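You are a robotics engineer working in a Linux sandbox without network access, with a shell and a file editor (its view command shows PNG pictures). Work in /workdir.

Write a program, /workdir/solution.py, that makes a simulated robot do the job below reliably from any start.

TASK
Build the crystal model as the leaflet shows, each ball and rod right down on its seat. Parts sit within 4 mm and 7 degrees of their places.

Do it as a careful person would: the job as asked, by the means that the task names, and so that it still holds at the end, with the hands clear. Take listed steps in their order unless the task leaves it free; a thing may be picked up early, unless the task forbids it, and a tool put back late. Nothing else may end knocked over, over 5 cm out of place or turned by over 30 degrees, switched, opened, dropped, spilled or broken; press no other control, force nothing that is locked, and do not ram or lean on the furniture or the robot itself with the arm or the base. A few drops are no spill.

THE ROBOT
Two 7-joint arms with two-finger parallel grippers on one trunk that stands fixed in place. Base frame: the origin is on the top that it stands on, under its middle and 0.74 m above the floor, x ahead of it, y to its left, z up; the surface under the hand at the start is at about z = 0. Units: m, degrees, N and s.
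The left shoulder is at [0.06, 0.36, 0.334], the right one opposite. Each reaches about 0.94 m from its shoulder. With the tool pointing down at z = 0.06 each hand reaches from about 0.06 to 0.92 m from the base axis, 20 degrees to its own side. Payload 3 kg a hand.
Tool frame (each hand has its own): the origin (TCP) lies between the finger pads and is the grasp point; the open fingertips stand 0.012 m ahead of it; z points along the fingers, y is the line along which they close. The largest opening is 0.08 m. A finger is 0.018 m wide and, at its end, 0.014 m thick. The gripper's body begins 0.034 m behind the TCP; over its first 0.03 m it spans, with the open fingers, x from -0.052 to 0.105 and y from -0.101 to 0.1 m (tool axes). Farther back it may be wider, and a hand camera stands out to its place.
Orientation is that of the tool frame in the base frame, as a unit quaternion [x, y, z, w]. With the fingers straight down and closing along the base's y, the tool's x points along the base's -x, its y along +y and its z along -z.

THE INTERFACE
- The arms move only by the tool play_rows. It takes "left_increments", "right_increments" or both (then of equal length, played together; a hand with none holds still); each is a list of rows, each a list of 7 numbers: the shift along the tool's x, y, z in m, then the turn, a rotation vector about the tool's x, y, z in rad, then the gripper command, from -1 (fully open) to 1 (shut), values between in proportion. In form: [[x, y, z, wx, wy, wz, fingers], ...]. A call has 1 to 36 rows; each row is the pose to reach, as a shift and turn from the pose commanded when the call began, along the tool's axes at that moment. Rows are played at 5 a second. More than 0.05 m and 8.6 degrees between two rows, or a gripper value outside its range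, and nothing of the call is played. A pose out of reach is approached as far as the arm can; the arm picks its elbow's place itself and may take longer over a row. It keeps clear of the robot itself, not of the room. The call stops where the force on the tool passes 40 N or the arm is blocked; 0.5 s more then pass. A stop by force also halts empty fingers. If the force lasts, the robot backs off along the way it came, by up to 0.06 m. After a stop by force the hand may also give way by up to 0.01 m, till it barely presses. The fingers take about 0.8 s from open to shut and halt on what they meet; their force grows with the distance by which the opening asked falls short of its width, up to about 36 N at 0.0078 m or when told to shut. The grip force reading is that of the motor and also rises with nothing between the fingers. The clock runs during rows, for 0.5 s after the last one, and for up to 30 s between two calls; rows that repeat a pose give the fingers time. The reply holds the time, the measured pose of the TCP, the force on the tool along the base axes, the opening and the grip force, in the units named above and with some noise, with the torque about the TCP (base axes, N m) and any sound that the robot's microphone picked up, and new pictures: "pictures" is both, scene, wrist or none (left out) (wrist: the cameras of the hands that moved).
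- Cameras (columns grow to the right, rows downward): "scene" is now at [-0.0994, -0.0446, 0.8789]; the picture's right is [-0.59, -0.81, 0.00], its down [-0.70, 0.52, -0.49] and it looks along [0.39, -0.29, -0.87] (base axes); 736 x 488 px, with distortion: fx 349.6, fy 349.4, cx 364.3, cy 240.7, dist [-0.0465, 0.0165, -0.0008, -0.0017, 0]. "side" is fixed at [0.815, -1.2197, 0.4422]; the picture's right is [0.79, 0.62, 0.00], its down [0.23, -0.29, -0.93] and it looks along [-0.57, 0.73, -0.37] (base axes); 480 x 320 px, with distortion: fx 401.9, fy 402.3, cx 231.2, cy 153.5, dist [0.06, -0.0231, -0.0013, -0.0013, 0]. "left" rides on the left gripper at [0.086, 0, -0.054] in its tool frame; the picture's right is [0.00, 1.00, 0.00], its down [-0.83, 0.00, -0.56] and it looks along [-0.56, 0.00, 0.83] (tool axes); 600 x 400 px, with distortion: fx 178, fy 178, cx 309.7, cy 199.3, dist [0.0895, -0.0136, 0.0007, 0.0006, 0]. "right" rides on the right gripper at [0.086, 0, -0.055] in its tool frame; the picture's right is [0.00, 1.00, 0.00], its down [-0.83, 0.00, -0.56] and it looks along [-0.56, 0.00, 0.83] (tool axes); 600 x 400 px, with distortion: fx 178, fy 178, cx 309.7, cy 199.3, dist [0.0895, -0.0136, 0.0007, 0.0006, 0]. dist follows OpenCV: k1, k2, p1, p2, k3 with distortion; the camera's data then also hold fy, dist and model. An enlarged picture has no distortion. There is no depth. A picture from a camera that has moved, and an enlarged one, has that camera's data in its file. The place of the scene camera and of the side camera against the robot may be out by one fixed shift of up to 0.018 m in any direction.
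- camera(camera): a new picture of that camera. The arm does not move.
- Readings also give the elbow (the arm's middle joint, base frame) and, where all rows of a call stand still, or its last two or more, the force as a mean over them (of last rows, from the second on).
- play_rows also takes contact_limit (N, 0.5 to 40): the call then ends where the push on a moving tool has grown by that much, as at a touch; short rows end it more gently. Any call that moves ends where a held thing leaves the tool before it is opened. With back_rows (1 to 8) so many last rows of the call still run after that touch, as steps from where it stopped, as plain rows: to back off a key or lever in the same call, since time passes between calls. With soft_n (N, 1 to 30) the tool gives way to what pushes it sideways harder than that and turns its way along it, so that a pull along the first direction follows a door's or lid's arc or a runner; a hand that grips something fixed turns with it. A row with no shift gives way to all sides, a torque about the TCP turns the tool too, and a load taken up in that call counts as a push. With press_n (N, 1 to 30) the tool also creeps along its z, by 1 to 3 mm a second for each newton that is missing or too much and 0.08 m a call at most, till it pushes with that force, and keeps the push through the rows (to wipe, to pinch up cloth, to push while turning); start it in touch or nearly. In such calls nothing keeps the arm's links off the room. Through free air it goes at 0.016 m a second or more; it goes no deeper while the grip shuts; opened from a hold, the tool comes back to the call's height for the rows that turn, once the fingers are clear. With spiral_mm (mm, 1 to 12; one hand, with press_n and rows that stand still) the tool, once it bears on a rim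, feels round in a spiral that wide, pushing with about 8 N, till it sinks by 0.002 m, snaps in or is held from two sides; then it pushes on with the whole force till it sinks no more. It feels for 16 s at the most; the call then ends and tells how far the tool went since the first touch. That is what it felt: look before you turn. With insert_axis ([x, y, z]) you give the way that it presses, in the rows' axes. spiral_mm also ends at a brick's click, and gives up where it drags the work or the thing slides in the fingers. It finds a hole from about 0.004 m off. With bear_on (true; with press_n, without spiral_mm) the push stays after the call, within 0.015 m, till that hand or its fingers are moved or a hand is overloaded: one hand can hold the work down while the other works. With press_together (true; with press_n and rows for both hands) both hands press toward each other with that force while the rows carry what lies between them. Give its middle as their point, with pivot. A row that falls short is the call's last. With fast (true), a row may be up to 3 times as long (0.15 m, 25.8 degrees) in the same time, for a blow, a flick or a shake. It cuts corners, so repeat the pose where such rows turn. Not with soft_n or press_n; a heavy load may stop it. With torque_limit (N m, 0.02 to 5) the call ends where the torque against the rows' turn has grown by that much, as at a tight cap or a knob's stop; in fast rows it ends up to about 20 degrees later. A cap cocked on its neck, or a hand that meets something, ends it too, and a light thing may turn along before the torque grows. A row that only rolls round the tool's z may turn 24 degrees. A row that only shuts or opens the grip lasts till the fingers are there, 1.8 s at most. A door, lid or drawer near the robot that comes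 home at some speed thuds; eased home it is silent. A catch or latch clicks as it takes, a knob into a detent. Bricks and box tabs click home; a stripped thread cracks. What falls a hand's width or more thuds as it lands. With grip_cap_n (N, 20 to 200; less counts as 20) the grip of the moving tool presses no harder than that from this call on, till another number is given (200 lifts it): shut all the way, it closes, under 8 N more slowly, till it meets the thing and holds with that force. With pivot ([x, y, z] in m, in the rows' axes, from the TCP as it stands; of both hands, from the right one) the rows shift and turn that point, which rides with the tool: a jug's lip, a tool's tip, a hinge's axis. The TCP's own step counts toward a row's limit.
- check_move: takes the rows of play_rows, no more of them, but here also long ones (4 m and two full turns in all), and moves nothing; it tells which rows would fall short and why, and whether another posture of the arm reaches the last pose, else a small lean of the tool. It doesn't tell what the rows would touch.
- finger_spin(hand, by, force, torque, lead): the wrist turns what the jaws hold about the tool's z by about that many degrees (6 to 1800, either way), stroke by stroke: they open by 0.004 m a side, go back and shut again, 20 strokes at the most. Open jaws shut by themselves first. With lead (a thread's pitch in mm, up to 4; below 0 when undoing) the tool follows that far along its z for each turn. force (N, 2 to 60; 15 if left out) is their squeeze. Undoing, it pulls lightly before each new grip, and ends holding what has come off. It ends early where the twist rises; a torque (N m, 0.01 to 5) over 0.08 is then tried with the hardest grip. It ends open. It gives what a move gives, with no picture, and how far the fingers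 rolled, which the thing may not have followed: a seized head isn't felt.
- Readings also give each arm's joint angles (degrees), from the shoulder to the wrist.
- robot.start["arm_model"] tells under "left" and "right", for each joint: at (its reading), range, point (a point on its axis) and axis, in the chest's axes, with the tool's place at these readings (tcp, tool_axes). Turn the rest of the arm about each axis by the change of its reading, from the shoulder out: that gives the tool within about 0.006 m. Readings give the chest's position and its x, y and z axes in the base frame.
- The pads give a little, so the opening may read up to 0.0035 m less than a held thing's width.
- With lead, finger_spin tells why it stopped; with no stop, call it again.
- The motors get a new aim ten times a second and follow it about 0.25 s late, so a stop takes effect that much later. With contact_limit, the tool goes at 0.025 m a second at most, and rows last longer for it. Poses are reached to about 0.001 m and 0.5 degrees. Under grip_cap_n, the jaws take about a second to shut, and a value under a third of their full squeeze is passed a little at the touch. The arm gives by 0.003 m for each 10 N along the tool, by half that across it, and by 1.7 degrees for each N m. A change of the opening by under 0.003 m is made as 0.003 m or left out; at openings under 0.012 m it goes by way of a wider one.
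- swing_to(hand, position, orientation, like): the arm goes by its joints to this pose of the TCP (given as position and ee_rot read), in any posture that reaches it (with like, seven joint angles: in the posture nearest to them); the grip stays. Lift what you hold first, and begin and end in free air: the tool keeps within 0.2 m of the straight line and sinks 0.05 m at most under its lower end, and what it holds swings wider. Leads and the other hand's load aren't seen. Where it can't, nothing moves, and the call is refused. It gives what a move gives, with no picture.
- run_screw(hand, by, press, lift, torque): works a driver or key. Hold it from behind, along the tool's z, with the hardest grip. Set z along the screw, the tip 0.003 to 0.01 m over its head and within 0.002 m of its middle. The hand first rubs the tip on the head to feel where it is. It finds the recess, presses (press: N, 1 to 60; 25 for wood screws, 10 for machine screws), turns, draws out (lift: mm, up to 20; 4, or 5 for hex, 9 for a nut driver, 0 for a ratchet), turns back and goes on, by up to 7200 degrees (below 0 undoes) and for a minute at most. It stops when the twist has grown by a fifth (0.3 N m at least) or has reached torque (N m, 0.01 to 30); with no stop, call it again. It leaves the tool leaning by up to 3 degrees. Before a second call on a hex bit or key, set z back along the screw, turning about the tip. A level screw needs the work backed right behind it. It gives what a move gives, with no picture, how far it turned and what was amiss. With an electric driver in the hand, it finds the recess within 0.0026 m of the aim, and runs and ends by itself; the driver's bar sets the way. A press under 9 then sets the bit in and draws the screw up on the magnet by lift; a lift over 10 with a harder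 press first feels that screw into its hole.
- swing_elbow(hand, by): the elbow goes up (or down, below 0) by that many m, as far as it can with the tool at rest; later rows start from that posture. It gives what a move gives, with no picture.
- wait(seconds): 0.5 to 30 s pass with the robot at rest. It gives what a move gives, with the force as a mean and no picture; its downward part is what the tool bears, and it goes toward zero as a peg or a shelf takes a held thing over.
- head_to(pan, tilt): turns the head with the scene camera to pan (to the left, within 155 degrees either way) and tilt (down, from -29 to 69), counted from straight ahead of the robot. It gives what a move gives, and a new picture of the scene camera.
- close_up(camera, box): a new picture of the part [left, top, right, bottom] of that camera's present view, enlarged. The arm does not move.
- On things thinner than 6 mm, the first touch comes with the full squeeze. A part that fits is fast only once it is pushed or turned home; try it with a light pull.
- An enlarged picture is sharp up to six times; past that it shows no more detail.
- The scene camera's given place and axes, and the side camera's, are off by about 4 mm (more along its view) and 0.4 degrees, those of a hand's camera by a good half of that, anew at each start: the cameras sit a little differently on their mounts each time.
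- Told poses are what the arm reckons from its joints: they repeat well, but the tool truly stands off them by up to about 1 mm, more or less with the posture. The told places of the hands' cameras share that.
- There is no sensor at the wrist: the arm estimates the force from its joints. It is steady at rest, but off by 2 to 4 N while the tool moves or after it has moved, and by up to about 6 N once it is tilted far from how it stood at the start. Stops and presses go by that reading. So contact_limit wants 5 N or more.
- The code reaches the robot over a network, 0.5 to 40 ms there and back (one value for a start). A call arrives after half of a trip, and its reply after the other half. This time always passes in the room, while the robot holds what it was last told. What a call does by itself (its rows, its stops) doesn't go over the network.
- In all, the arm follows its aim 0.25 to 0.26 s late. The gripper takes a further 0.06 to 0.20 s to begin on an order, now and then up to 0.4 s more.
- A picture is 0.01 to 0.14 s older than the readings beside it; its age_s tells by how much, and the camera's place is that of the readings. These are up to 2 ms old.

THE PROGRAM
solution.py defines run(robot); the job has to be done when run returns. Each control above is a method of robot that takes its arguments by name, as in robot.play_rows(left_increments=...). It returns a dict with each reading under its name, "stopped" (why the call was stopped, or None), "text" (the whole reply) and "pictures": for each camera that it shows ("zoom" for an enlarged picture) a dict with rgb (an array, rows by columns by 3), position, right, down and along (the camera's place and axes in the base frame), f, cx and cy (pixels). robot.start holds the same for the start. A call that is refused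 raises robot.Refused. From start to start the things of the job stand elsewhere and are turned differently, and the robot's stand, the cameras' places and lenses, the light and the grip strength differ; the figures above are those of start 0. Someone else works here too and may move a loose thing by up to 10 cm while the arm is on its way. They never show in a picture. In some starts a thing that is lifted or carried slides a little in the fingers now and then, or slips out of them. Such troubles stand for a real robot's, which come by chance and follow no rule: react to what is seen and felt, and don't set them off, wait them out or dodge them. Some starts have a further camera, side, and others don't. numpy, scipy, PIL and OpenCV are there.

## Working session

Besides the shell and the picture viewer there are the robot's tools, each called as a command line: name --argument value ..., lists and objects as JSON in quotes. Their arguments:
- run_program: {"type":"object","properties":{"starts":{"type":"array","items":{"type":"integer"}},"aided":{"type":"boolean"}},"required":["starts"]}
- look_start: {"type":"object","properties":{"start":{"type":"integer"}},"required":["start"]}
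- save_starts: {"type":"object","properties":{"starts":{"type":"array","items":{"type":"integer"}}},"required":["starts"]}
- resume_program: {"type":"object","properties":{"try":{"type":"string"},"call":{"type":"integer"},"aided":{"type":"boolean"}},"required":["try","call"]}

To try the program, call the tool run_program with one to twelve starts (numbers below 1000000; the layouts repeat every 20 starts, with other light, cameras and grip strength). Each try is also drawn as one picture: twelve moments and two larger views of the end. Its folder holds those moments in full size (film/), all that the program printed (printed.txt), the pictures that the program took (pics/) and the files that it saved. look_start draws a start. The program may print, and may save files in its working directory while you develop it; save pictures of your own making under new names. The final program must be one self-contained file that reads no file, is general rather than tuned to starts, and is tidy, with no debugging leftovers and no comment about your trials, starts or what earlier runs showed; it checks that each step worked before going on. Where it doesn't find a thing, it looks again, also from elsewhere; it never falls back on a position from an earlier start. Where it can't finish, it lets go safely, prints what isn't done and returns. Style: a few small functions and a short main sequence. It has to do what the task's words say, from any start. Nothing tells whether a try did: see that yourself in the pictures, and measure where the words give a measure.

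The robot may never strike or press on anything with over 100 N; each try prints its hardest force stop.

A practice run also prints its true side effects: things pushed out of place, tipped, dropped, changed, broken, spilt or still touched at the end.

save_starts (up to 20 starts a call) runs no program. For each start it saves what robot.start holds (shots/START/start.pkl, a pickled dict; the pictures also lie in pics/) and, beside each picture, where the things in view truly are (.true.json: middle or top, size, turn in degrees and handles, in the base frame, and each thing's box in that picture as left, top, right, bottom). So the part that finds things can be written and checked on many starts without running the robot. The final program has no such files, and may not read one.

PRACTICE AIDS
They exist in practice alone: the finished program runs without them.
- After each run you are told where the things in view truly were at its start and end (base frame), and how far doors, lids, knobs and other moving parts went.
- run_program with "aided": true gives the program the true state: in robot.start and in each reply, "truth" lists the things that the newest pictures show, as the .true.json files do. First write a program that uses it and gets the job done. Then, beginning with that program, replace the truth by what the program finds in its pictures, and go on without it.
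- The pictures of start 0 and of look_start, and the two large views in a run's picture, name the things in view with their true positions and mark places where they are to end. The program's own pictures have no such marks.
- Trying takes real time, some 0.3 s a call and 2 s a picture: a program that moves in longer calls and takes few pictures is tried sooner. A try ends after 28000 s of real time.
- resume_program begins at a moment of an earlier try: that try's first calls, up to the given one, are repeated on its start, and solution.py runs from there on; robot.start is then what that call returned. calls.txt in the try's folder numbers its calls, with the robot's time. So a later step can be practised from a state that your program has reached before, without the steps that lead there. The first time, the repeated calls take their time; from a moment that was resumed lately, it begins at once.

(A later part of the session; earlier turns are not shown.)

View /workdir/tmp/a.png

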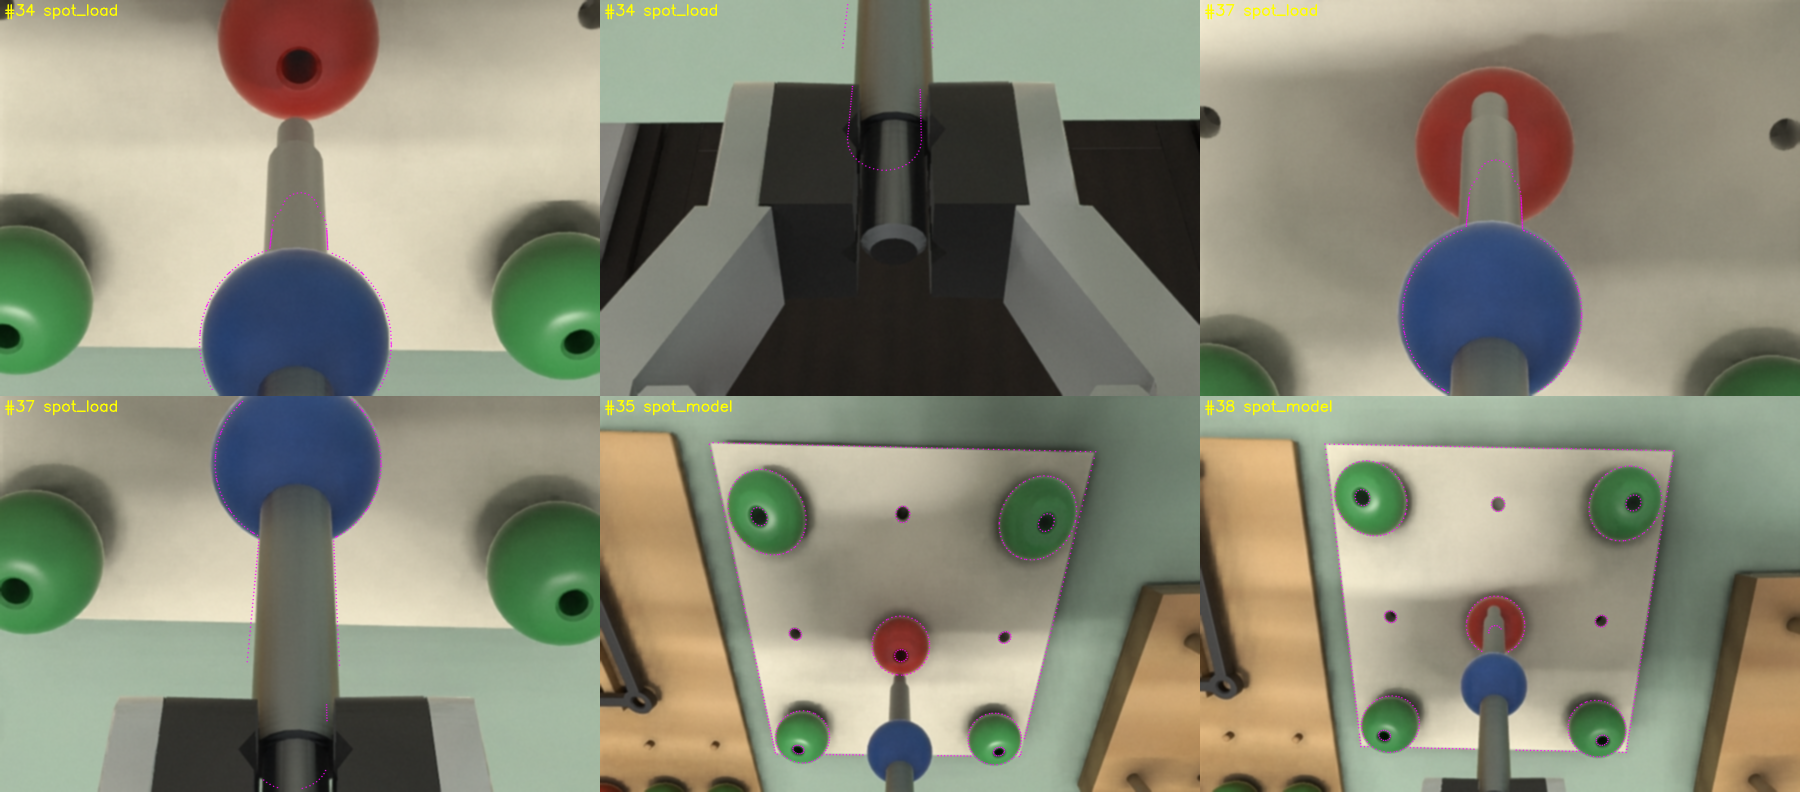

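```bash
cd /workdir; L=runs/014_start6/log.txt; grep -n -B7 "slipped" $L | cut -c1-200; awk '/ 286  365.6\] TOOK/,/ 313  384.9/' $L | cut -c1-200; grep "STOCK" $L | cut -c150-400
```

```text
104-[ 123  168.1]   play 19  (369.2 -878.3 107.6) err (-0.0 -0.1 -0.5) F [0.2, -1.3, -0.4] gap 0.0501 q [ -9  44 -53 113  48  48 -74] elb [ 0.3  -0.47  0.53]  
105-[ 124  169.0]   play 2  (369.4 -878.5 80.8) err (0.2 -0.3 -0.6) F [-0.3, -0.8, -1.5] gap 0.0501 q [-11  47 -50 112  50  46 -75] elb [ 0.31 -0.47  0.51]  
106-[ 125  169.0] #27 spot_part green ball share 0.92 d (0.6 0.4 1.4) rot [0. 0. 0.] tilt 0.0 true-est (-0.9 -0.2 0.2) tilt 0
107-[ 126  170.3]   play 3  (369.8 -877.8 58.2) err (-0.1 0.0 0.4) F [-0.2, -1.4, -0.8] gap 0.0501 q [-13  48 -48 111  52  45 -76] elb [ 0.31 -0.48  0.5 ]  
108-[ 127  172.2]   play 7 10 (369.6 -877.5 33.1) err (-0.3 0.3 0.3) F [0.6, -1.7, -0.6] gap 0.0501 q [-14  52 -46 110  54  44 -77] elb [ 0.32 -0.49  0.49]  
109-[ 128  173.4]   play 2  (369.5 -878.3 33.4) err (-0.1 -0.8 0.3) F [0.0, -0.9, -0.3] gap 0.0361 q [-14  52 -46 110  54  43 -77] elb [ 0.32 -0.49  0.48]  
110-[ 129  174.6]   play 5  (369.3 -877.6 72.8) err (-0.2 0.7 -0.6) tip (-0.2 0.7 -0.6) F [0.1, -0.5, -1.2] gap 0.0 q [-12  47 -49 112  50  46 -75] elb [ 0.31 -0.48  0.51] stopped in row 4 (right hand
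111:[ 129  174.6] TROUBLE in take : the green ball slipped out of the fingers
--
190-[ 225  289.9]   play 17  (386.2 -138.3 216.3) err (0.8 0.5 -1.2) F [0.1, -1.9, -0.2] gap 0.0483 q [-16 -17  55 147   0  54 -53] elb [ 0.03 -0.28  0.65]  
191-[ 226  291.0]   play 3  (385.5 -140.0 168.1) err (0.1 -1.2 -0.1) F [-0.4, -1.2, -0.4] gap 0.0483 q [-21  -8  60 149 -10  46 -44] elb [ 0.08 -0.29  0.65]  
192-[ 228  291.0] #51 spot_part stemmed ball share 0.90 d (-0.7 -0.4 0.5) rot [0. 0. 0.] tilt 0.0 
193-[ 229  292.3]   play 3  (384.8 -139.5 143.8) err (0.1 -0.3 0.3) F [-0.2, -0.5, -0.1] gap 0.0483 q [-24   0  62 149 -20  44 -36] elb [ 0.12 -0.31  0.65]  
194-[ 230  294.3]   play 7 10 (384.4 -139.3 118.2) err (-0.3 -0.1 -0.3) F [0.2, -1.3, 0.2] gap 0.0483 q [-25   9  61 148 -33  44 -26] elb [ 0.17 -0.33  0.64]  
195-[ 231  295.6]   play 2  (384.4 -139.3 118.2) err (0.0 0.0 0.0) F [0.2, -1.3, 0.3] gap 0.0343 q [-25   9  61 148 -33  44 -26] elb [ 0.17 -0.33  0.64]  
196-[ 232  297.3]   play 6  (384.7 -138.7 158.5) err (0.3 0.6 0.3) tip (0.4 0.1 0.3) F [0.3, -0.9, 0.1] gap 0.0 q [-25  -5  65 149 -13  45 -41] elb [ 0.1  -0.3   0.65] stopped in row 6 (right hand): t
197:[ 232  297.3] TROUBLE in take : the stemmed ball slipped out of the fingers
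[ 286  365.6] TOOK stemmed ball cpu 0.7 posture [ 0.36 24.34 20.39 -0.01  0.17 -0.  ] load (0.4 0.0 3.0)
[ 288  370.9]   play 23  (337.3 -555.2 196.9) err (0.5 -0.1 1.0) tip (-0.1 -0.1 1.0) F [0.5, -1.3, -1.8] gap 0.0343 q [  2 -22 -38 158 -19  52  10] elb [ 0.   -0.41  0.65]  
[ 290  370.9] #62 spot_load stemmed ball share 0.50 d (-1.1 0.4 -0.7) rot [ 1.5  5.6 -0.5] tilt 6.1 
[ 292  370.9] #63 spot_model base share 0.65 d (0.6 -0.4 -0.1) rot [ 0.  0. -0.] tilt 0.0 true-est (-0.6 0.7 0.1) tilt 0
[ 292  370.9] #64 spot_model* base share 1.00 d (0.0 0.2 0.0) rot [0. 0. 0.] tilt 0.0 true-est (-0.7 0.6 0.1) tilt 0
[ 293  373.1]   play 6  (336.3 -555.3 136.9) err (0.4 -0.3 -0.4) tip (-0.0 -0.8 -0.4) F [-0.1, -1.3, -0.2] gap 0.0343 q [  3 -13 -43 164 -17  31   7] elb [ 0.05 -0.42  0.66]  
[ 295  373.1] #65 spot_load stemmed ball share 0.53 d (-0.8 -0.4 0.4) rot [-0.3  0.1  0.2] tilt 0.1 
[ 297  373.1] #66 spot_model base share 0.63 d (-0.1 -0.3 0.5) rot [0.  0.  0.1] tilt 0.0 true-est (-0.5 0.8 -0.4) tilt 0
[ 297  373.1] #67 spot_model* base share 0.95 d (-0.2 0.2 0.0) rot [0. 0. 0.] tilt 0.0 true-est (-0.3 0.6 -0.4) tilt 0
[ 298  374.7]   play 3  (335.3 -554.1 129.1) err (0.1 0.2 -0.2) tip (0.5 0.9 -0.1) F [0.8, -0.7, -0.8] gap 0.0343 q [  4 -12 -44 164 -16  29   5] elb [ 0.06 -0.42  0.66]  
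[ 299  376.1]   play 6 12 (334.5 -554.1 122.6) err (-0.7 0.2 10.3) tip (-1.0 0.1 10.3) F [0.3, -1.6, -0.1] gap 0.0343 q [  4 -10 -44 165 -15  28   5] elb [ 0.07 -0.42  0.66] stopped in row 5 (right ha
[ 300  377.5]   play 4 25 (336.5 -555.8 122.1) err (1.3 -1.5 9.8) tip (1.5 -1.5 9.8) F [-0.4, -1.5, 0.6] gap 0.0343 q [  5 -10 -44 164 -14  27   4] elb [ 0.07 -0.42  0.66] stopped in row 4 (right hand
[ 300  377.5]   short 7.8
[ 301  378.8]   play 4  (335.5 -554.6 146.5) err (0.3 -0.3 0.2) tip (0.1 -0.1 0.2) F [0.2, -1.2, -1.4] gap 0.0343 q [  2 -16 -42 164 -18  34   7] elb [ 0.03 -0.42  0.66]  
[ 303  378.8] #68 spot_load stemmed ball share 0.53 d (0.5 0.3 -1.7) rot [-0.9  2.   0. ] tilt 2.3 
[ 305  378.8] #69 spot_model base share 0.68 d (0.6 -0.1 -0.2) rot [ 0.   0.  -0.1] tilt 0.0 true-est (-0.9 0.7 -0.2) tilt 0
[ 305  378.8] #70 spot_model* base share 0.90 d (-0.2 0.2 0.0) rot [0. 0. 0.] tilt 0.0 true-est (-0.7 0.5 -0.2) tilt 0
[ 306  380.4]   play 3  (336.5 -555.2 136.5) err (-0.5 0.1 0.2) tip (-0.2 0.4 0.2) F [-0.2, -1.3, 0.1] gap 0.0343 q [  1 -14 -42 165 -20  28   8] elb [ 0.05 -0.42  0.66]  
[ 308  380.4] #71 spot_load stemmed ball share 0.53 d (-0.4 -0.2 0.4) rot [-0.4  0.8 -0.2] tilt 0.9 
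[ 310  380.4] #72 spot_model base share 0.63 d (0.1 -0.2 0.2) rot [0. 0. 0.] tilt 0.0 true-est (-0.8 0.7 -0.4) tilt 0
[ 310  380.4] #73 spot_model* base share 0.89 d (-0.3 0.2 0.0) rot [0. 0. 0.] tilt 0.0 true-est (-0.5 0.5 -0.4) tilt 0
[ 311  382.1]   play 3  (337.2 -555.7 127.9) err (0.6 -0.7 -0.1) tip (0.8 -1.2 -0.1) F [0.4, -1.3, -0.8] gap 0.0343 q [  1 -12 -41 166 -20  25  10] elb [ 0.06 -0.41  0.66]  
[ 312  383.5]   play 6 12 (336.6 -554.9 121.4) err (0.0 0.1 10.4) tip (-0.6 0.0 10.4) F [0.8, -0.8, -0.7] gap 0.0343 q [  2 -10 -42 166 -18  24   8] elb [ 0.07 -0.41  0.66] stopped in row 4 (right han
[ 313  384.9]   play 4 25 (337.5 -556.6 120.8) err (0.9 -1.6 9.8) tip (0.6 -1.6 9.8) F [0.5, -1.1, -0.9] gap 0.0343 q [  3  -9 -42 166 -18  24   7] elb [ 0.07 -0.42  0.66] stopped in row 4 (right hand
 4, 'frame': 1} built 0 []
 4, 'frame': 1} built 4 [('green ball', '(381.5 -878.7 25.0)', 41)]
 4, 'frame': 1} built 7 [('green ball', '(381.5 -878.6 25.2)', 40), ('stemmed ball', '(343.9 -153.2 41.3)', 71)]
 4, 'frame': 1} built 8 [('green ball', '(381.8 -878.3 25.5)', 40), ('stemmed ball', '(344.0 -153.5 42.8)', 78)]
: 4, 'frame': 1} built 8 [('green ball', '(381.6 -878.6 25.8)', 39), ('stemmed ball', '(343.6 -153.5 41.9)', 71)]
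: 4, 'frame': 1} built 9 [('green ball', '(381.7 -878.4 25.6)', 40), ('stemmed ball', '(330.2 -553.9 38.6)', 66), ('stemmed ball', '(343.1 -152.4 39.0)', 79)]
: 0, 'frame': 0} built 14 [('green ball', '(382.2 -878.4 25.7)', 40)]
```

```bash
cd /workdir; L=runs/014_start6/log.txt; awk '/ 488  548.1/,/ 539  595.9/' $L | grep -v "model" | cut -c1-200; awk '/TOOK frame/,/ 702  748.2/' $L | cut -c1-330
```

```text
[ 488  548.1]   check right hand would fall short: row 16, 17, 18, 19, 20, 21, 22, 23, 24, 25, 26, 27, 28 (row 16: the arm would meet the robot's body; short by 0.0 m and 40.0 degrees; another posture
[ 489  548.1]   check right hand would fall short: row 16, 17, 18, 19, 20, 21, 22, 23, 24, 25, 26, 27, 28 (row 16: the arm would meet the robot's body; short by 0.0 m and 40.0 degrees; another posture
[ 491  561.5]   play 13  (344.2 -150.5 370.6) err (-0.2 -0.3 -0.1) F [-1.5, -0.4, -1.2] gap 0.0478 q [ 16 -27  20 136   1  86 -27] elb [-0.02 -0.35  0.65]  
[ 492  563.6]   play 8  (345.8 -149.0 97.0) err (1.4 1.2 0.4) F [0.1, -2.0, -0.2] gap 0.0478 q [ 13   5  24 153 -14  40 -10] elb [ 0.15 -0.3   0.64]  
[ 494  563.6] #132 spot_part stemmed ball share 0.93 d (0.9 0.4 1.1) rot [-0.4 -0.5 -0. ] tilt 79.0 
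[ 495  564.9]   play 3  (345.2 -150.0 72.4) err (0.1 -0.2 -0.4) F [-0.2, -1.4, 1.1] gap 0.0478 q [ 14  10  23 152 -19  37  -6] elb [ 0.18 -0.3   0.63]  
[ 496  566.7]   play 6 10 (345.3 -149.7 47.9) err (0.2 0.1 0.1) F [-0.8, -2.2, 0.4] gap 0.0478 q [ 15  15  20 151 -24  34  -2] elb [ 0.2  -0.29  0.62]  
[ 497  568.0]   play 2  (345.3 -149.7 47.8) err (0.0 0.0 -0.1) F [-0.7, -1.6, -0.3] gap 0.0343 q [ 15  15  20 151 -24  34  -2] elb [ 0.2  -0.29  0.62]  
[ 498  569.8]   play 6  (345.0 -150.0 87.7) err (-0.3 -0.3 -0.1) tip (-0.2 -0.4 -0.1) F [-0.1, -0.8, -0.2] gap 0.0343 q [ 14   7  24 153 -16  39  -8] elb [ 0.16 -0.3   0.64]  
[ 498  569.8] TOOK stemmed ball cpu 0.7 posture [ 0.35 36.38 23.71 -0.01  0.32 -0.  ] load (0.1 0.0 8.1)
[ 500  576.2]   play 29  (404.9 -477.6 161.2) err (1.4 -0.1 -0.3) tip (1.9 0.4 -0.3) F [1.7, 1.3, -0.7] gap 0.0343 q [-16  47  -2  97  -3 132 -18] elb [ 0.34 -0.44  0.49]  
[ 502  576.2] #133 spot_load stemmed ball share 0.95 d (1.4 0.3 -1.1) rot [-2.3  3.9 -2.2] tilt 4.8 
[ 505  577.9]   play 4  (401.8 -476.2 133.3) err (-0.1 0.4 0.6) tip (-0.6 0.3 0.7) F [1.6, -0.2, -0.4] gap 0.0343 q [-15  48  -2  98  -2 126 -15] elb [ 0.34 -0.44  0.48]  
[ 507  577.9] #136 spot_load stemmed ball share 0.93 d (0.1 0.1 -0.3) rot [ 4.1 -4.8  2.1] tilt 5.8 
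[ 510  579.5]   play 3  (401.9 -477.5 122.7) err (0.2 -0.6 -0.2) tip (0.9 -1.1 -0.2) F [1.9, 0.4, -0.9] gap 0.0343 q [-16  52  -2  95  -3 130 -17] elb [ 0.35 -0.44  0.46]  
[ 511  580.7]   play 6 12 (402.0 -476.9 119.1) err (0.3 -0.0 13.2) tip (0.1 -0.2 13.2) F [1.6, 0.1, 0.0] gap 0.0343 q [-16  53  -2  94  -3 130 -17] elb [ 0.35 -0.44  0.46] stopped in row 4 (right hand
[ 511  580.7]   short 11.2
[ 512  582.1]   play 4  (401.3 -476.3 139.8) err (-0.4 0.6 -0.1) tip (0.1 1.2 -0.1) F [2.2, -0.5, -1.7] gap 0.0343 q [-16  50  -2  96  -2 132 -18] elb [ 0.34 -0.44  0.47]  
[ 514  582.1] #139 spot_load stemmed ball share 0.89 d (0.6 -0.4 -0.1) rot [ 2.2  7.4 -1.6] tilt 6.9 
[ 517  583.6]   play 3  (400.6 -475.9 132.3) err (0.1 -0.2 0.3) tip (-0.6 -0.2 0.3) F [1.0, -0.7, -0.9] gap 0.0343 q [-15  47  -2  99  -2 125 -15] elb [ 0.34 -0.44  0.49]  
[ 519  583.6] #142 spot_load stemmed ball share 0.92 d (-0.3 0.2 0.6) rot [ 2.3 -4.7  1.7] tilt 5.0 
[ 522  585.2]   play 3  (400.3 -476.0 122.4) err (-0.3 -0.0 -0.4) tip (0.4 0.0 -0.5) F [2.1, -0.8, -0.8] gap 0.0343 q [-16  51  -2  96  -2 128 -17] elb [ 0.35 -0.44  0.47]  
[ 523  586.5]   play 6 12 (400.5 -475.9 119.4) err (-0.1 0.1 13.6) tip (-0.6 -0.3 13.6) F [1.5, -0.6, 1.3] gap 0.0343 q [-15  52  -2  96  -2 129 -17] elb [ 0.35 -0.44  0.46] stopped in row 4 (right ha
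[ 523  586.5]   short 11.6
[ 524  587.8]   play 4  (400.9 -476.3 139.4) err (0.3 -0.3 -0.4) tip (0.3 0.1 -0.4) F [1.4, -0.5, -3.0] gap 0.0343 q [-15  49  -2  97  -3 130 -17] elb [ 0.34 -0.44  0.48]  
[ 526  587.8] #145 spot_load stemmed ball share 0.96 d (-0.4 0.1 -0.4) rot [ 2.1  3.1 -0.6] tilt 2.8 
[ 529  589.3]   play 3  (403.4 -478.3 132.5) err (0.0 -0.5 -0.0) tip (0.2 -0.5 -0.1) F [1.7, -0.6, -0.5] gap 0.0343 q [-15  49  -2  97  -2 128 -16] elb [ 0.34 -0.44  0.48]  
[ 531  589.3] #148 spot_load stemmed ball share 0.92 d (0.3 -0.2 0.3) rot [ 6.4 -2.5  1.6] tilt 4.2 
[ 534  590.9]   play 3  (402.5 -477.5 123.3) err (-0.7 0.2 0.5) tip (-1.0 -0.0 0.5) F [1.5, -0.4, -1.6] gap 0.0343 q [-16  53  -2  94  -2 131 -17] elb [ 0.35 -0.44  0.46]  
[ 535  592.6]   play 6 12 (403.7 -477.8 107.4) err (0.5 -0.1 1.6) tip (0.6 0.1 1.6) F [1.4, 0.7, 7.1] gap 0.0343 q [-16  55  -2  93  -3 130 -18] elb [ 0.35 -0.44  0.45]  
[ 535  592.6]   short -0.4
[ 536  594.2]   play 2  (403.6 -477.8 107.4) err (-0.1 0.0 0.0) F [1.6, 0.8, -0.1] gap 0.0483 q [-16  55  -2  93  -3 130 -18] elb [ 0.35 -0.44  0.45]  
[ 537  595.9]   play 6  (403.2 -477.2 165.5) err (-0.4 0.6 -1.9) F [1.3, -0.2, -1.6] gap 0.0483 q [-15  47  -2  97  -3 133 -18] elb [ 0.34 -0.44  0.49]  
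[ 539  595.9] #151 put stemmed ball share 0.93 d (0.0 0.3 0.0) rot [-0.8  0.2  0.1] tilt 0.8 
[ 683  732.4] TOOK frame cpu 0.3 posture [  0.49 -58.34 -28.07  -0.     0.26  -0.  ] load (-2.6 -70.3 10.4)
[ 685  739.9]   play 34  (316.3 -416.6 230.1) err (-1.3 -0.7 2.3) tip (-1.4 -0.6 1.7) F [0.5, -1.7, -1.8] gap 0.0074 q [-22 -37  14 166   4  64 -23] elb [-0.05 -0.29  0.63]  
[ 689  739.9] #197 spot_load frame share 0.93 d (0.1 -0.1 -0.9) rot [-0.5 -0.1 -0.2] tilt 1.0 true-est (-1.0 0.2 -1.8) tilt 1
[ 691  739.9] #198 spot_model base share 0.67 d (-0.7 0.2 0.7) rot [0. 0. 0.] tilt 0.0 true-est (-0.6 0.3 0.1) tilt 0
[ 692  741.8]   play 4  (316.8 -416.0 198.3) err (0.1 -0.5 -0.6) tip (0.6 -0.4 -0.5) F [-0.2, -1.6, -0.5] gap 0.0074 q [-22 -32  15 169   3  57 -21] elb [-0.03 -0.3   0.64]  
[ 696  741.8] #199 spot_load frame share 0.93 d (0.0 0.2 -0.1) rot [0.  0.1 0. ] tilt 0.1 true-est (-1.1 -0.5 -1.5) tilt 0
[ 698  741.8] #200 spot_model base share 0.64 d (-0.0 0.3 0.3) rot [ 0.  0. -0.] tilt 0.0 true-est (-0.5 -0.0 -0.2) tilt 0
[ 699  743.6]   play 3  (317.2 -415.1 190.2) err (0.5 0.3 0.1) tip (0.5 0.3 0.0) F [0.4, -0.5, -1.1] gap 0.0074 q [-23 -31  15 169   3  55 -20] elb [-0.02 -0.3   0.65]  
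[ 700  745.5]   play 7 12 (317.4 -415.7 171.0) err (0.7 -0.3 3.9) tip (0.7 -0.4 4.3) F [0.5, -1.2, 9.1] gap 0.0074 q [-23 -27  16 170   3  50 -20] elb [ 0.   -0.31  0.65]  
[ 701  746.5]   play 2 25 (318.2 -415.4 171.0) err (1.5 -0.0 3.9) tip (1.7 -0.0 4.1) F [0.1, -2.2, 19.7] gap 0.0074 q [-23 -27  16 170   3  50 -20] elb [ 0.   -0.31  0.65]  
[ 701  746.5]   short 2.1
[ 702  748.2]   play 6  (314.4 -415.5 199.1) err (-2.3 -0.1 -8.0) tip (-2.4 -0.1 -8.2) F [0.8, -1.0, -1.0] gap 0.0074 q [-22 -32  15 168   3  58 -20] elb [-0.03 -0.3   0.64]  
```

```bash
cd /workdir; python3 dev/ov.py 014_start6 3 600 62 65:0 133:0 136:0 139:0 ; awk '/ 576  638.1\] TOOK/,/ 619  671.2\] PUT/' runs/014_start6/log.txt | grep -v "model" | cut -c1-190
```

```text
[ 576  638.1] TOOK corner rod cpu 0.8 posture [ 0.3  47.16 42.75  0.    0.17 -0.  ] load (-6.4 0.0 41.3)
[ 578  646.0]   play 36  (276.8 -552.7 311.9) err (-0.0 0.1 0.4) tip (-0.0 0.2 0.4) F [0.7, -0.7, -0.7] gap 0.0099 q [-31 -42  -6 158 -11  72 -34] elb [-0.08 -0.29  0.62]  
[ 579  647.0]   play 2  (266.5 -563.8 311.8) err (0.3 0.3 0.3) tip (0.0 0.3 0.3) F [-0.3, -1.8, -1.6] gap 0.0099 q [-33 -42  -7 158 -12  72 -34] elb [-0.07 -0.29  0.62]  
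[ 581  647.0] #161 spot_load corner rod share 0.99 d (1.0 -0.2 -2.0) rot [-0.1 -0.6 -0. ] tilt 0.5 
[ 584  650.2]   play 11  (270.0 -565.0 175.3) err (0.3 -0.5 -0.4) tip (1.0 -0.3 -0.4) F [0.1, -0.4, -0.3] gap 0.0099 q [-33 -25 -10 169 -16  45 -30] elb [ 0.   -0.34  0.66]  
[ 586  650.2] #164 spot_load corner rod share 0.94 d (0.5 0.1 -0.2) rot [-0.1 -0.2  0.2] tilt 0.6 
[ 589  651.9]   play 3  (270.1 -565.4 166.2) err (-0.3 -0.7 -0.3) tip (-0.2 -0.9 -0.3) F [0.6, -0.9, -0.4] gap 0.0099 q [-33 -23 -10 169 -16  43 -29] elb [ 0.01 -0.35  0.66]  
[ 590  654.0]   play 7 12 (271.5 -565.2 148.3) err (1.1 -0.5 4.8) tip (0.9 -0.4 4.8) F [-0.1, -1.4, 1.0] gap 0.0099 q [-33 -19 -10 169 -17  39 -29] elb [ 0.03 -0.36  0.66] stopped in row 7 (
[ 591  655.1]   play 3 25 (271.9 -565.3 148.3) err (1.5 -0.6 4.8) tip (1.3 -0.8 4.8) F [-1.7, -0.8, 14.5] gap 0.0099 q [-33 -19 -10 169 -17  39 -28] elb [ 0.03 -0.36  0.66]  
[ 591  655.1]   short 2.8
[ 592  656.9]   play 6  (269.0 -563.4 178.4) err (-1.4 1.3 -5.1) tip (-1.3 0.9 -5.1) F [-1.1, -1.6, -1.4] gap 0.0099 q [-33 -26 -10 169 -16  46 -29] elb [-0.   -0.34  0.65]  
[ 594  656.9] #167 spot_load corner rod share 0.96 d (0.4 0.1 0.3) rot [-0.2  0.8 -0.8] tilt 0.9 
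[ 597  658.5]   play 3  (270.6 -565.1 175.6) err (-0.8 -0.8 0.1) tip (-1.1 -0.3 0.1) F [0.4, -1.6, -0.5] gap 0.0099 q [-33 -25 -10 169 -16  45 -30] elb [ 0.   -0.34  0.65]  
[ 599  658.5] #170 spot_load corner rod share 0.96 d (-0.9 0.2 0.3) rot [-0.   0.2  0.3] tilt 0.4 
[ 602  660.1]   play 3  (270.5 -563.9 167.0) err (-0.2 0.4 -0.2) tip (-0.1 0.4 -0.2) F [0.7, -0.9, -0.7] gap 0.0099 q [-33 -24 -10 169 -16  42 -29] elb [ 0.01 -0.34  0.66]  
[ 603  661.3]   play 7 12 (271.6 -564.8 166.1) err (0.9 -0.5 21.9) tip (1.2 -0.5 21.8) F [0.1, -1.0, 1.1] gap 0.0099 q [-33 -23 -10 169 -16  42 -30] elb [ 0.01 -0.34  0.66] stopped in row 3 
[ 603  661.3]   short 19.8
[ 604  662.7]   play 4  (269.8 -563.4 184.3) err (-0.9 0.9 0.1) tip (-0.8 0.7 0.1) F [0.0, -1.3, -1.5] gap 0.0099 q [-33 -27 -10 169 -16  46 -30] elb [-0.01 -0.33  0.65]  
[ 606  662.7] #173 spot_load corner rod share 0.99 d (-0.7 0.0 0.2) rot [-0.1  0.  -0.3] tilt 0.1 
[ 609  664.3]   play 3  (267.6 -564.1 176.1) err (0.9 -0.1 -0.3) tip (1.1 0.2 -0.3) F [0.2, -0.2, 0.2] gap 0.0099 q [-33 -26 -10 170 -16  44 -30] elb [-0.   -0.34  0.65]  
[ 611  664.3] #176 spot_load corner rod share 0.99 d (0.3 0.0 0.1) rot [ 0.2  0.1 -0.2] tilt 0.1 
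[ 614  666.0]   play 3  (267.4 -564.7 167.4) err (-0.1 -0.5 0.0) tip (-0.2 -0.2 0.0) F [0.7, -0.1, -0.5] gap 0.0099 q [-33 -24 -10 170 -16  42 -29] elb [ 0.01 -0.34  0.66]  
[ 615  667.9]   play 7 12 (268.1 -564.5 148.2) err (0.6 -0.3 3.8) tip (0.1 -1.0 3.8) F [-0.5, -0.3, 8.6] gap 0.0099 q [-34 -20 -10 170 -18  38 -28] elb [ 0.03 -0.35  0.66]  
[ 615  667.9]   short 1.8
[ 616  669.5]   play 2  (268.0 -564.4 148.2) err (-0.1 0.1 0.0) F [0.2, -0.7, -0.4] gap 0.0239 q [-34 -20 -10 170 -18  38 -28] elb [ 0.03 -0.35  0.66]  
[ 617  671.2]   play 6  (267.0 -563.8 204.3) err (-1.0 0.6 -3.9) F [0.1, -1.7, -0.6] gap 0.0239 q [-33 -31 -10 168 -16  51 -30] elb [-0.03 -0.32  0.65]  
[ 619  671.2] #179 put corner rod share 0.94 d (-0.3 -0.3 -0.2) rot [ 0.   0.5 -0.2] tilt 0.5 
[ 619  671.2] PUT corner rod 12 cpu 2.3 posture [  0.29 -44.55  44.78  -0.01   0.17  -0.  ]
```

View /workdir/tmp/a.png

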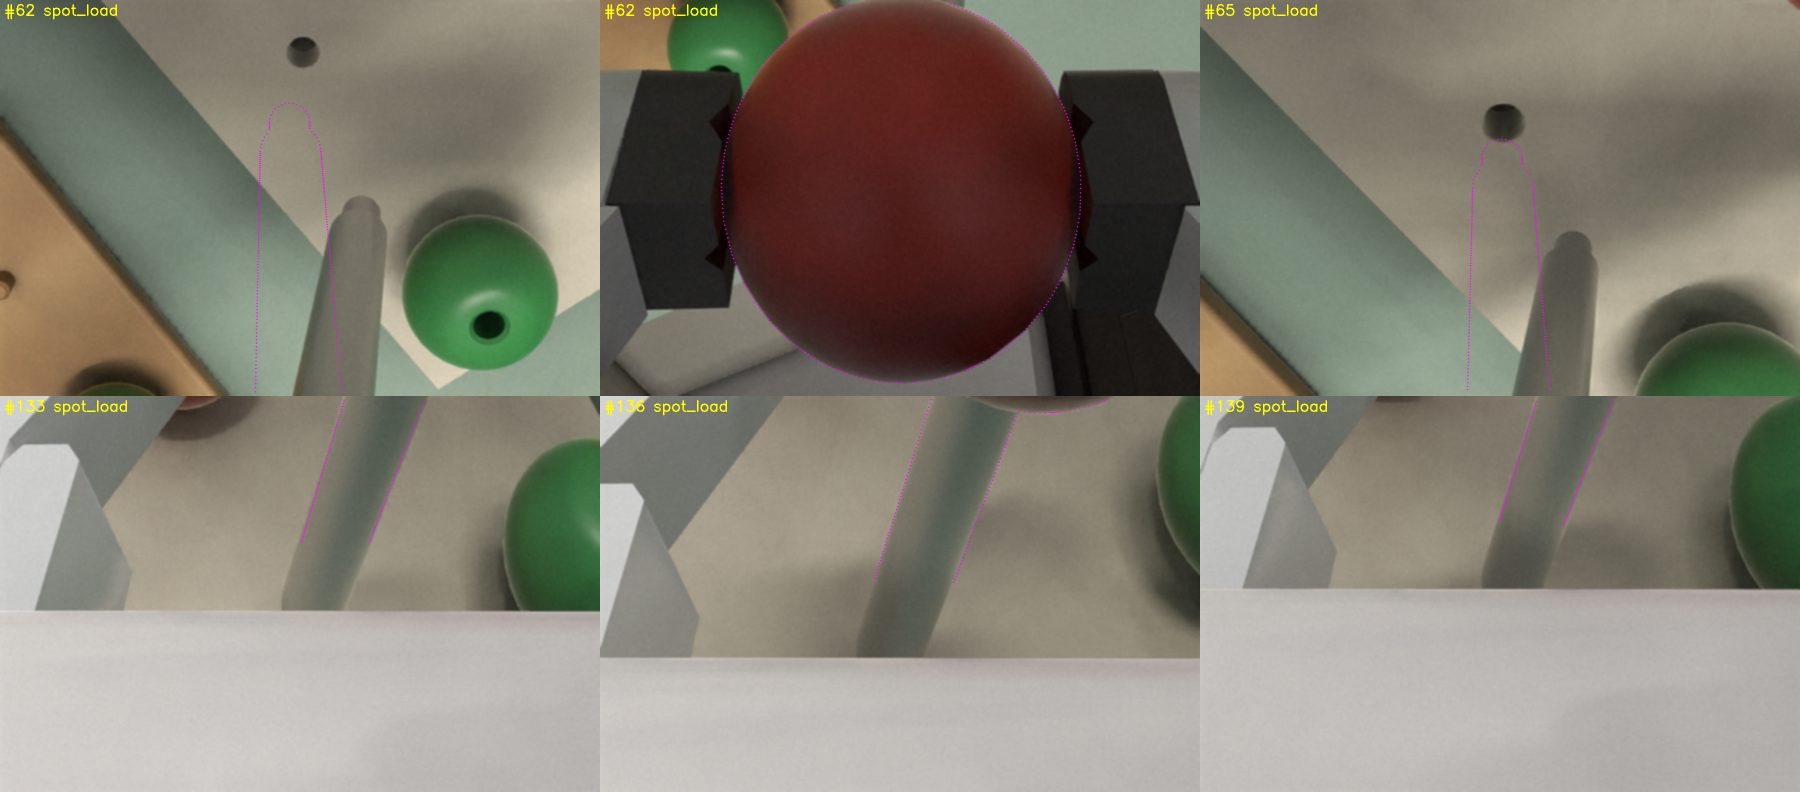

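```bash
cd /workdir; grep -E "  play|swing" runs/014_start6/log.txt | sed -n '9,34p' | sed -E 's/err \([^)]*\)//; s/tip \([^)]*\)//; s/F \[[^]]*\]//' | cut -c1-130; python3 - <<'EOF'
import re,numpy as np,glob
np.set_printoptions(precision=2,suppress=True)
for run in ('014_start5','014_start18','014_start17'):
    E=[];segs=[];Q=[];EL=[]
    for l in open(f'runs/{run}/log.txt'):
        m=re.search(r'q \[(.*?)\] elb \[(.*?)\]',l)
        if m: Q.append(np.array(m[1].split(),float)); EL.append(np.array(m[2].split(),float))
        if '  play' in l:
            e=np.array(re.search(r'err \((.*?)\)',l)[1].split(),float)
            if 'stopped' in l or abs(e).max()>3: segs.append(E); E=[]
            else: E.append(e)
        elif 'swing' in l: segs.append(E); E=[]
    A=np.vstack([np.array(s) for s in segs if len(s)>3]); C=np.vstack([np.cumsum(s,0)-np.cumsum(s,0).mean(0) for s in segs if len(s)>6])
    print(run,'err sd',A.std(0),'cumsum sd',C.std(0),'q range',np.min(Q,0),np.max(Q,0),'elb',np.min(EL,0),np.max(EL,0))
EOF
grep -E "short" runs/014_start{5,18,17}/log.txt | grep -v check | awk '{printf "%s ",$NF}'
```

```text
[  28   53.3]   play 12  (364.2 -772.0 289.1)   gap 0.0499 q [-27   8 -26 114   0  77  -9] elb [ 0.14 -0.44  0.64]  
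[  29   55.2]   play 7  (363.2 -771.3 80.8)   gap 0.0499 q [-31  28 -22 121  10  51 -15] elb [ 0.23 -0.5   0.58]  
[  31   56.5]   play 3  (364.2 -772.0 56.9)   gap 0.0499 q [-32  31 -21 120  12  49 -16] elb [ 0.24 -0.51  0.56]  
[  32   58.2]   play 6 10 (365.7 -772.3 31.8)   gap 0.0499 q [-32  35 -20 119  13  47 -16] elb [ 0.25 -0.51  0.55]  
[  33   59.5]   play 2  (365.5 -772.3 31.8)   gap 0.0361 q [-32  34 -20 119  13  46 -17] elb [ 0.25 -0.51  0.55]  
[  34   61.3]   play 6  (365.0 -772.0 72.3)    gap 0.0361 q [-31  29 -22 120  11  51 -15] elb [ 0.23 -0.5   0.57]  
[  36   67.7]   play 22  (250.8 -427.8 112.7)    gap 0.0361 q [102  62 -98 174  67  76 -37] elb [ 0.08 -0.08  0.49]  
[  40   69.5]   play 5  (249.9 -428.3 71.4)    gap 0.0361 q [ 94  57 -85 172  76  69 -40] elb [ 0.12 -0.09  0.5 ]  
[  44   71.0]   play 3  (249.9 -427.5 63.2)    gap 0.0361 q [ 92  56 -82 172  78  68 -42] elb [ 0.13 -0.09  0.5 ]  
[  45   72.7]   play 6 12 (249.9 -428.0 48.3)    gap 0.0361 q [ 89  56 -78 171  82  66 -43] elb [ 0.14 -0.09  0.5 ] stopped in row
[  46   73.9]   play 2  (249.9 -428.0 48.3)   gap 0.0499 q [ 89  56 -78 171  82  66 -43] elb [ 0.14 -0.09  0.5 ]  
[  47   75.6]   play 6  (249.3 -427.7 108.9)   gap 0.0499 q [101  69 -94 174  72  82 -40] elb [ 0.09 -0.06  0.45]  
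[  50   78.4]   swing_elbow 0  (249.3 -427.7 108.8)   gap 0.0499 q [101  69 -94 174  72  82 -40] elb [ 0.09 -0.06  0.46]  ['right 
[  51   81.8]   play 14  (358.8 -716.7 108.7)   gap 0.0499 q [ 35  70 -83 137  81  71 -54] elb [ 0.35 -0.25  0.43]  
[  52   82.7]   play 2  (359.1 -715.5 78.0)   gap 0.0499 q [ 33  71 -78 137  85  68 -55] elb [ 0.36 -0.26  0.42]  
[  54   83.9]   play 3  (359.8 -717.0 51.7)   gap 0.0499 q [ 31  73 -74 135  88  67 -56] elb [ 0.36 -0.27  0.41]  
[  55   85.7]   play 6 10 (360.2 -717.8 26.6)   gap 0.0499 q [ 30  74 -71 134  91  65 -57] elb [ 0.37 -0.27  0.4 ]  
[  56   87.5]   play 2  (360.2 -717.8 26.6)   gap 0.0361 q [ 30  74 -71 134  91  65 -57] elb [ 0.37 -0.27  0.4 ]  
[  57   89.1]   play 5  (360.5 -717.8 66.3)    gap 0.0361 q [ 32  72 -76 136  86  68 -56] elb [ 0.36 -0.26  0.41]  
[  59   91.8]   swing_elbow 0  (361.0 -718.1 67.4)   gap 0.0361 q [-38  18 -11 143  10  20 -12] elb [ 0.19 -0.48  0.61]  
[  60   96.0]   play 10  (267.4 -564.2 95.0)    gap 0.0361 q [ 68  40 -90 168  76  42 -49] elb [ 0.21 -0.2   0.58]  
[  64   97.7]   play 4  (267.8 -566.7 65.6)    gap 0.0361 q [ 58  38 -77 166  90  35 -58] elb [ 0.24 -0.23  0.57]  
[  68   99.1]   play 3  (267.1 -564.8 57.9)    gap 0.0361 q [ 56  38 -74 166  94  34 -62] elb [ 0.24 -0.23  0.57]  
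[  69  100.9]   play 6 12 (267.8 -566.4 43.1)    gap 0.0361 q [ 51  40 -68 164  99  35 -64] elb [ 0.26 -0.23  0.56]  
[  70  102.6]   play 2  (267.8 -566.4 43.1)   gap 0.0499 q [ 51  40 -68 164  99  35 -64] elb [ 0.26 -0.23  0.56]  
[  71  104.4]   play 6  (266.7 -566.2 101.2)   gap 0.0499 q [ 72  37 -93 170  80  37 -51] elb [ 0.2  -0.21  0.59]  
014_start5 err sd [0.46 0.35 0.77] cumsum sd [0.44 0.3  0.75] q range [-163.  -60. -107.   72.  -66.    9. -151.] [ 94.  47. 127. 174.  75. 101.  33.] elb [-0.18 -0.64  0.46] [ 0.36 -0.11  0.66]
014_start18 err sd [0.51 0.4  0.85] cumsum sd [0.64 0.62 0.74] q range [ -47.  -58. -160.   59.  -60.    9. -157.] [163.  68.  30. 173.  89. 116.  62.] elb [-0.15 -0.66  0.44] [ 0.31 -0.12  0.66]
014_start17 err sd [0.47 0.4  0.72] cumsum sd [0.43 0.46 0.87] q range [-116.  -57. -100.   72.  -47.    2. -156.] [ 66.  46. 107. 174.  49. 104.  34.] elb [-0.17 -0.62  0.5 ] [ 0.23 -0.13  0.66]
0.8 0.8 0.9 1.4 0.9 1.1 10.0 -1.1 -1.4 -0.3 -0.3 -1.0 2.2 0.6 1.4 0.5 1.4 -1.6 0.2 0.0 0.4 0.9 1.3 1.2 0.6 0.9 0.8 0.8 -0.2 -0.4 -0.2 0.2 2.9 0.9 1.1 -0.9 0.6 1.5 -0.1 -0.1 -0.9 0.3 0.3 0.2 1.3 -0.0 0.9 1.2 1.0 11.1 -0.1 -1.2 0.2 -1.3 7.7 21.7 1.9 3.8 20.1 1.8 -0.8 0.2 0.6 0.3 0.2 -0.2 0.7 0.9 
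```

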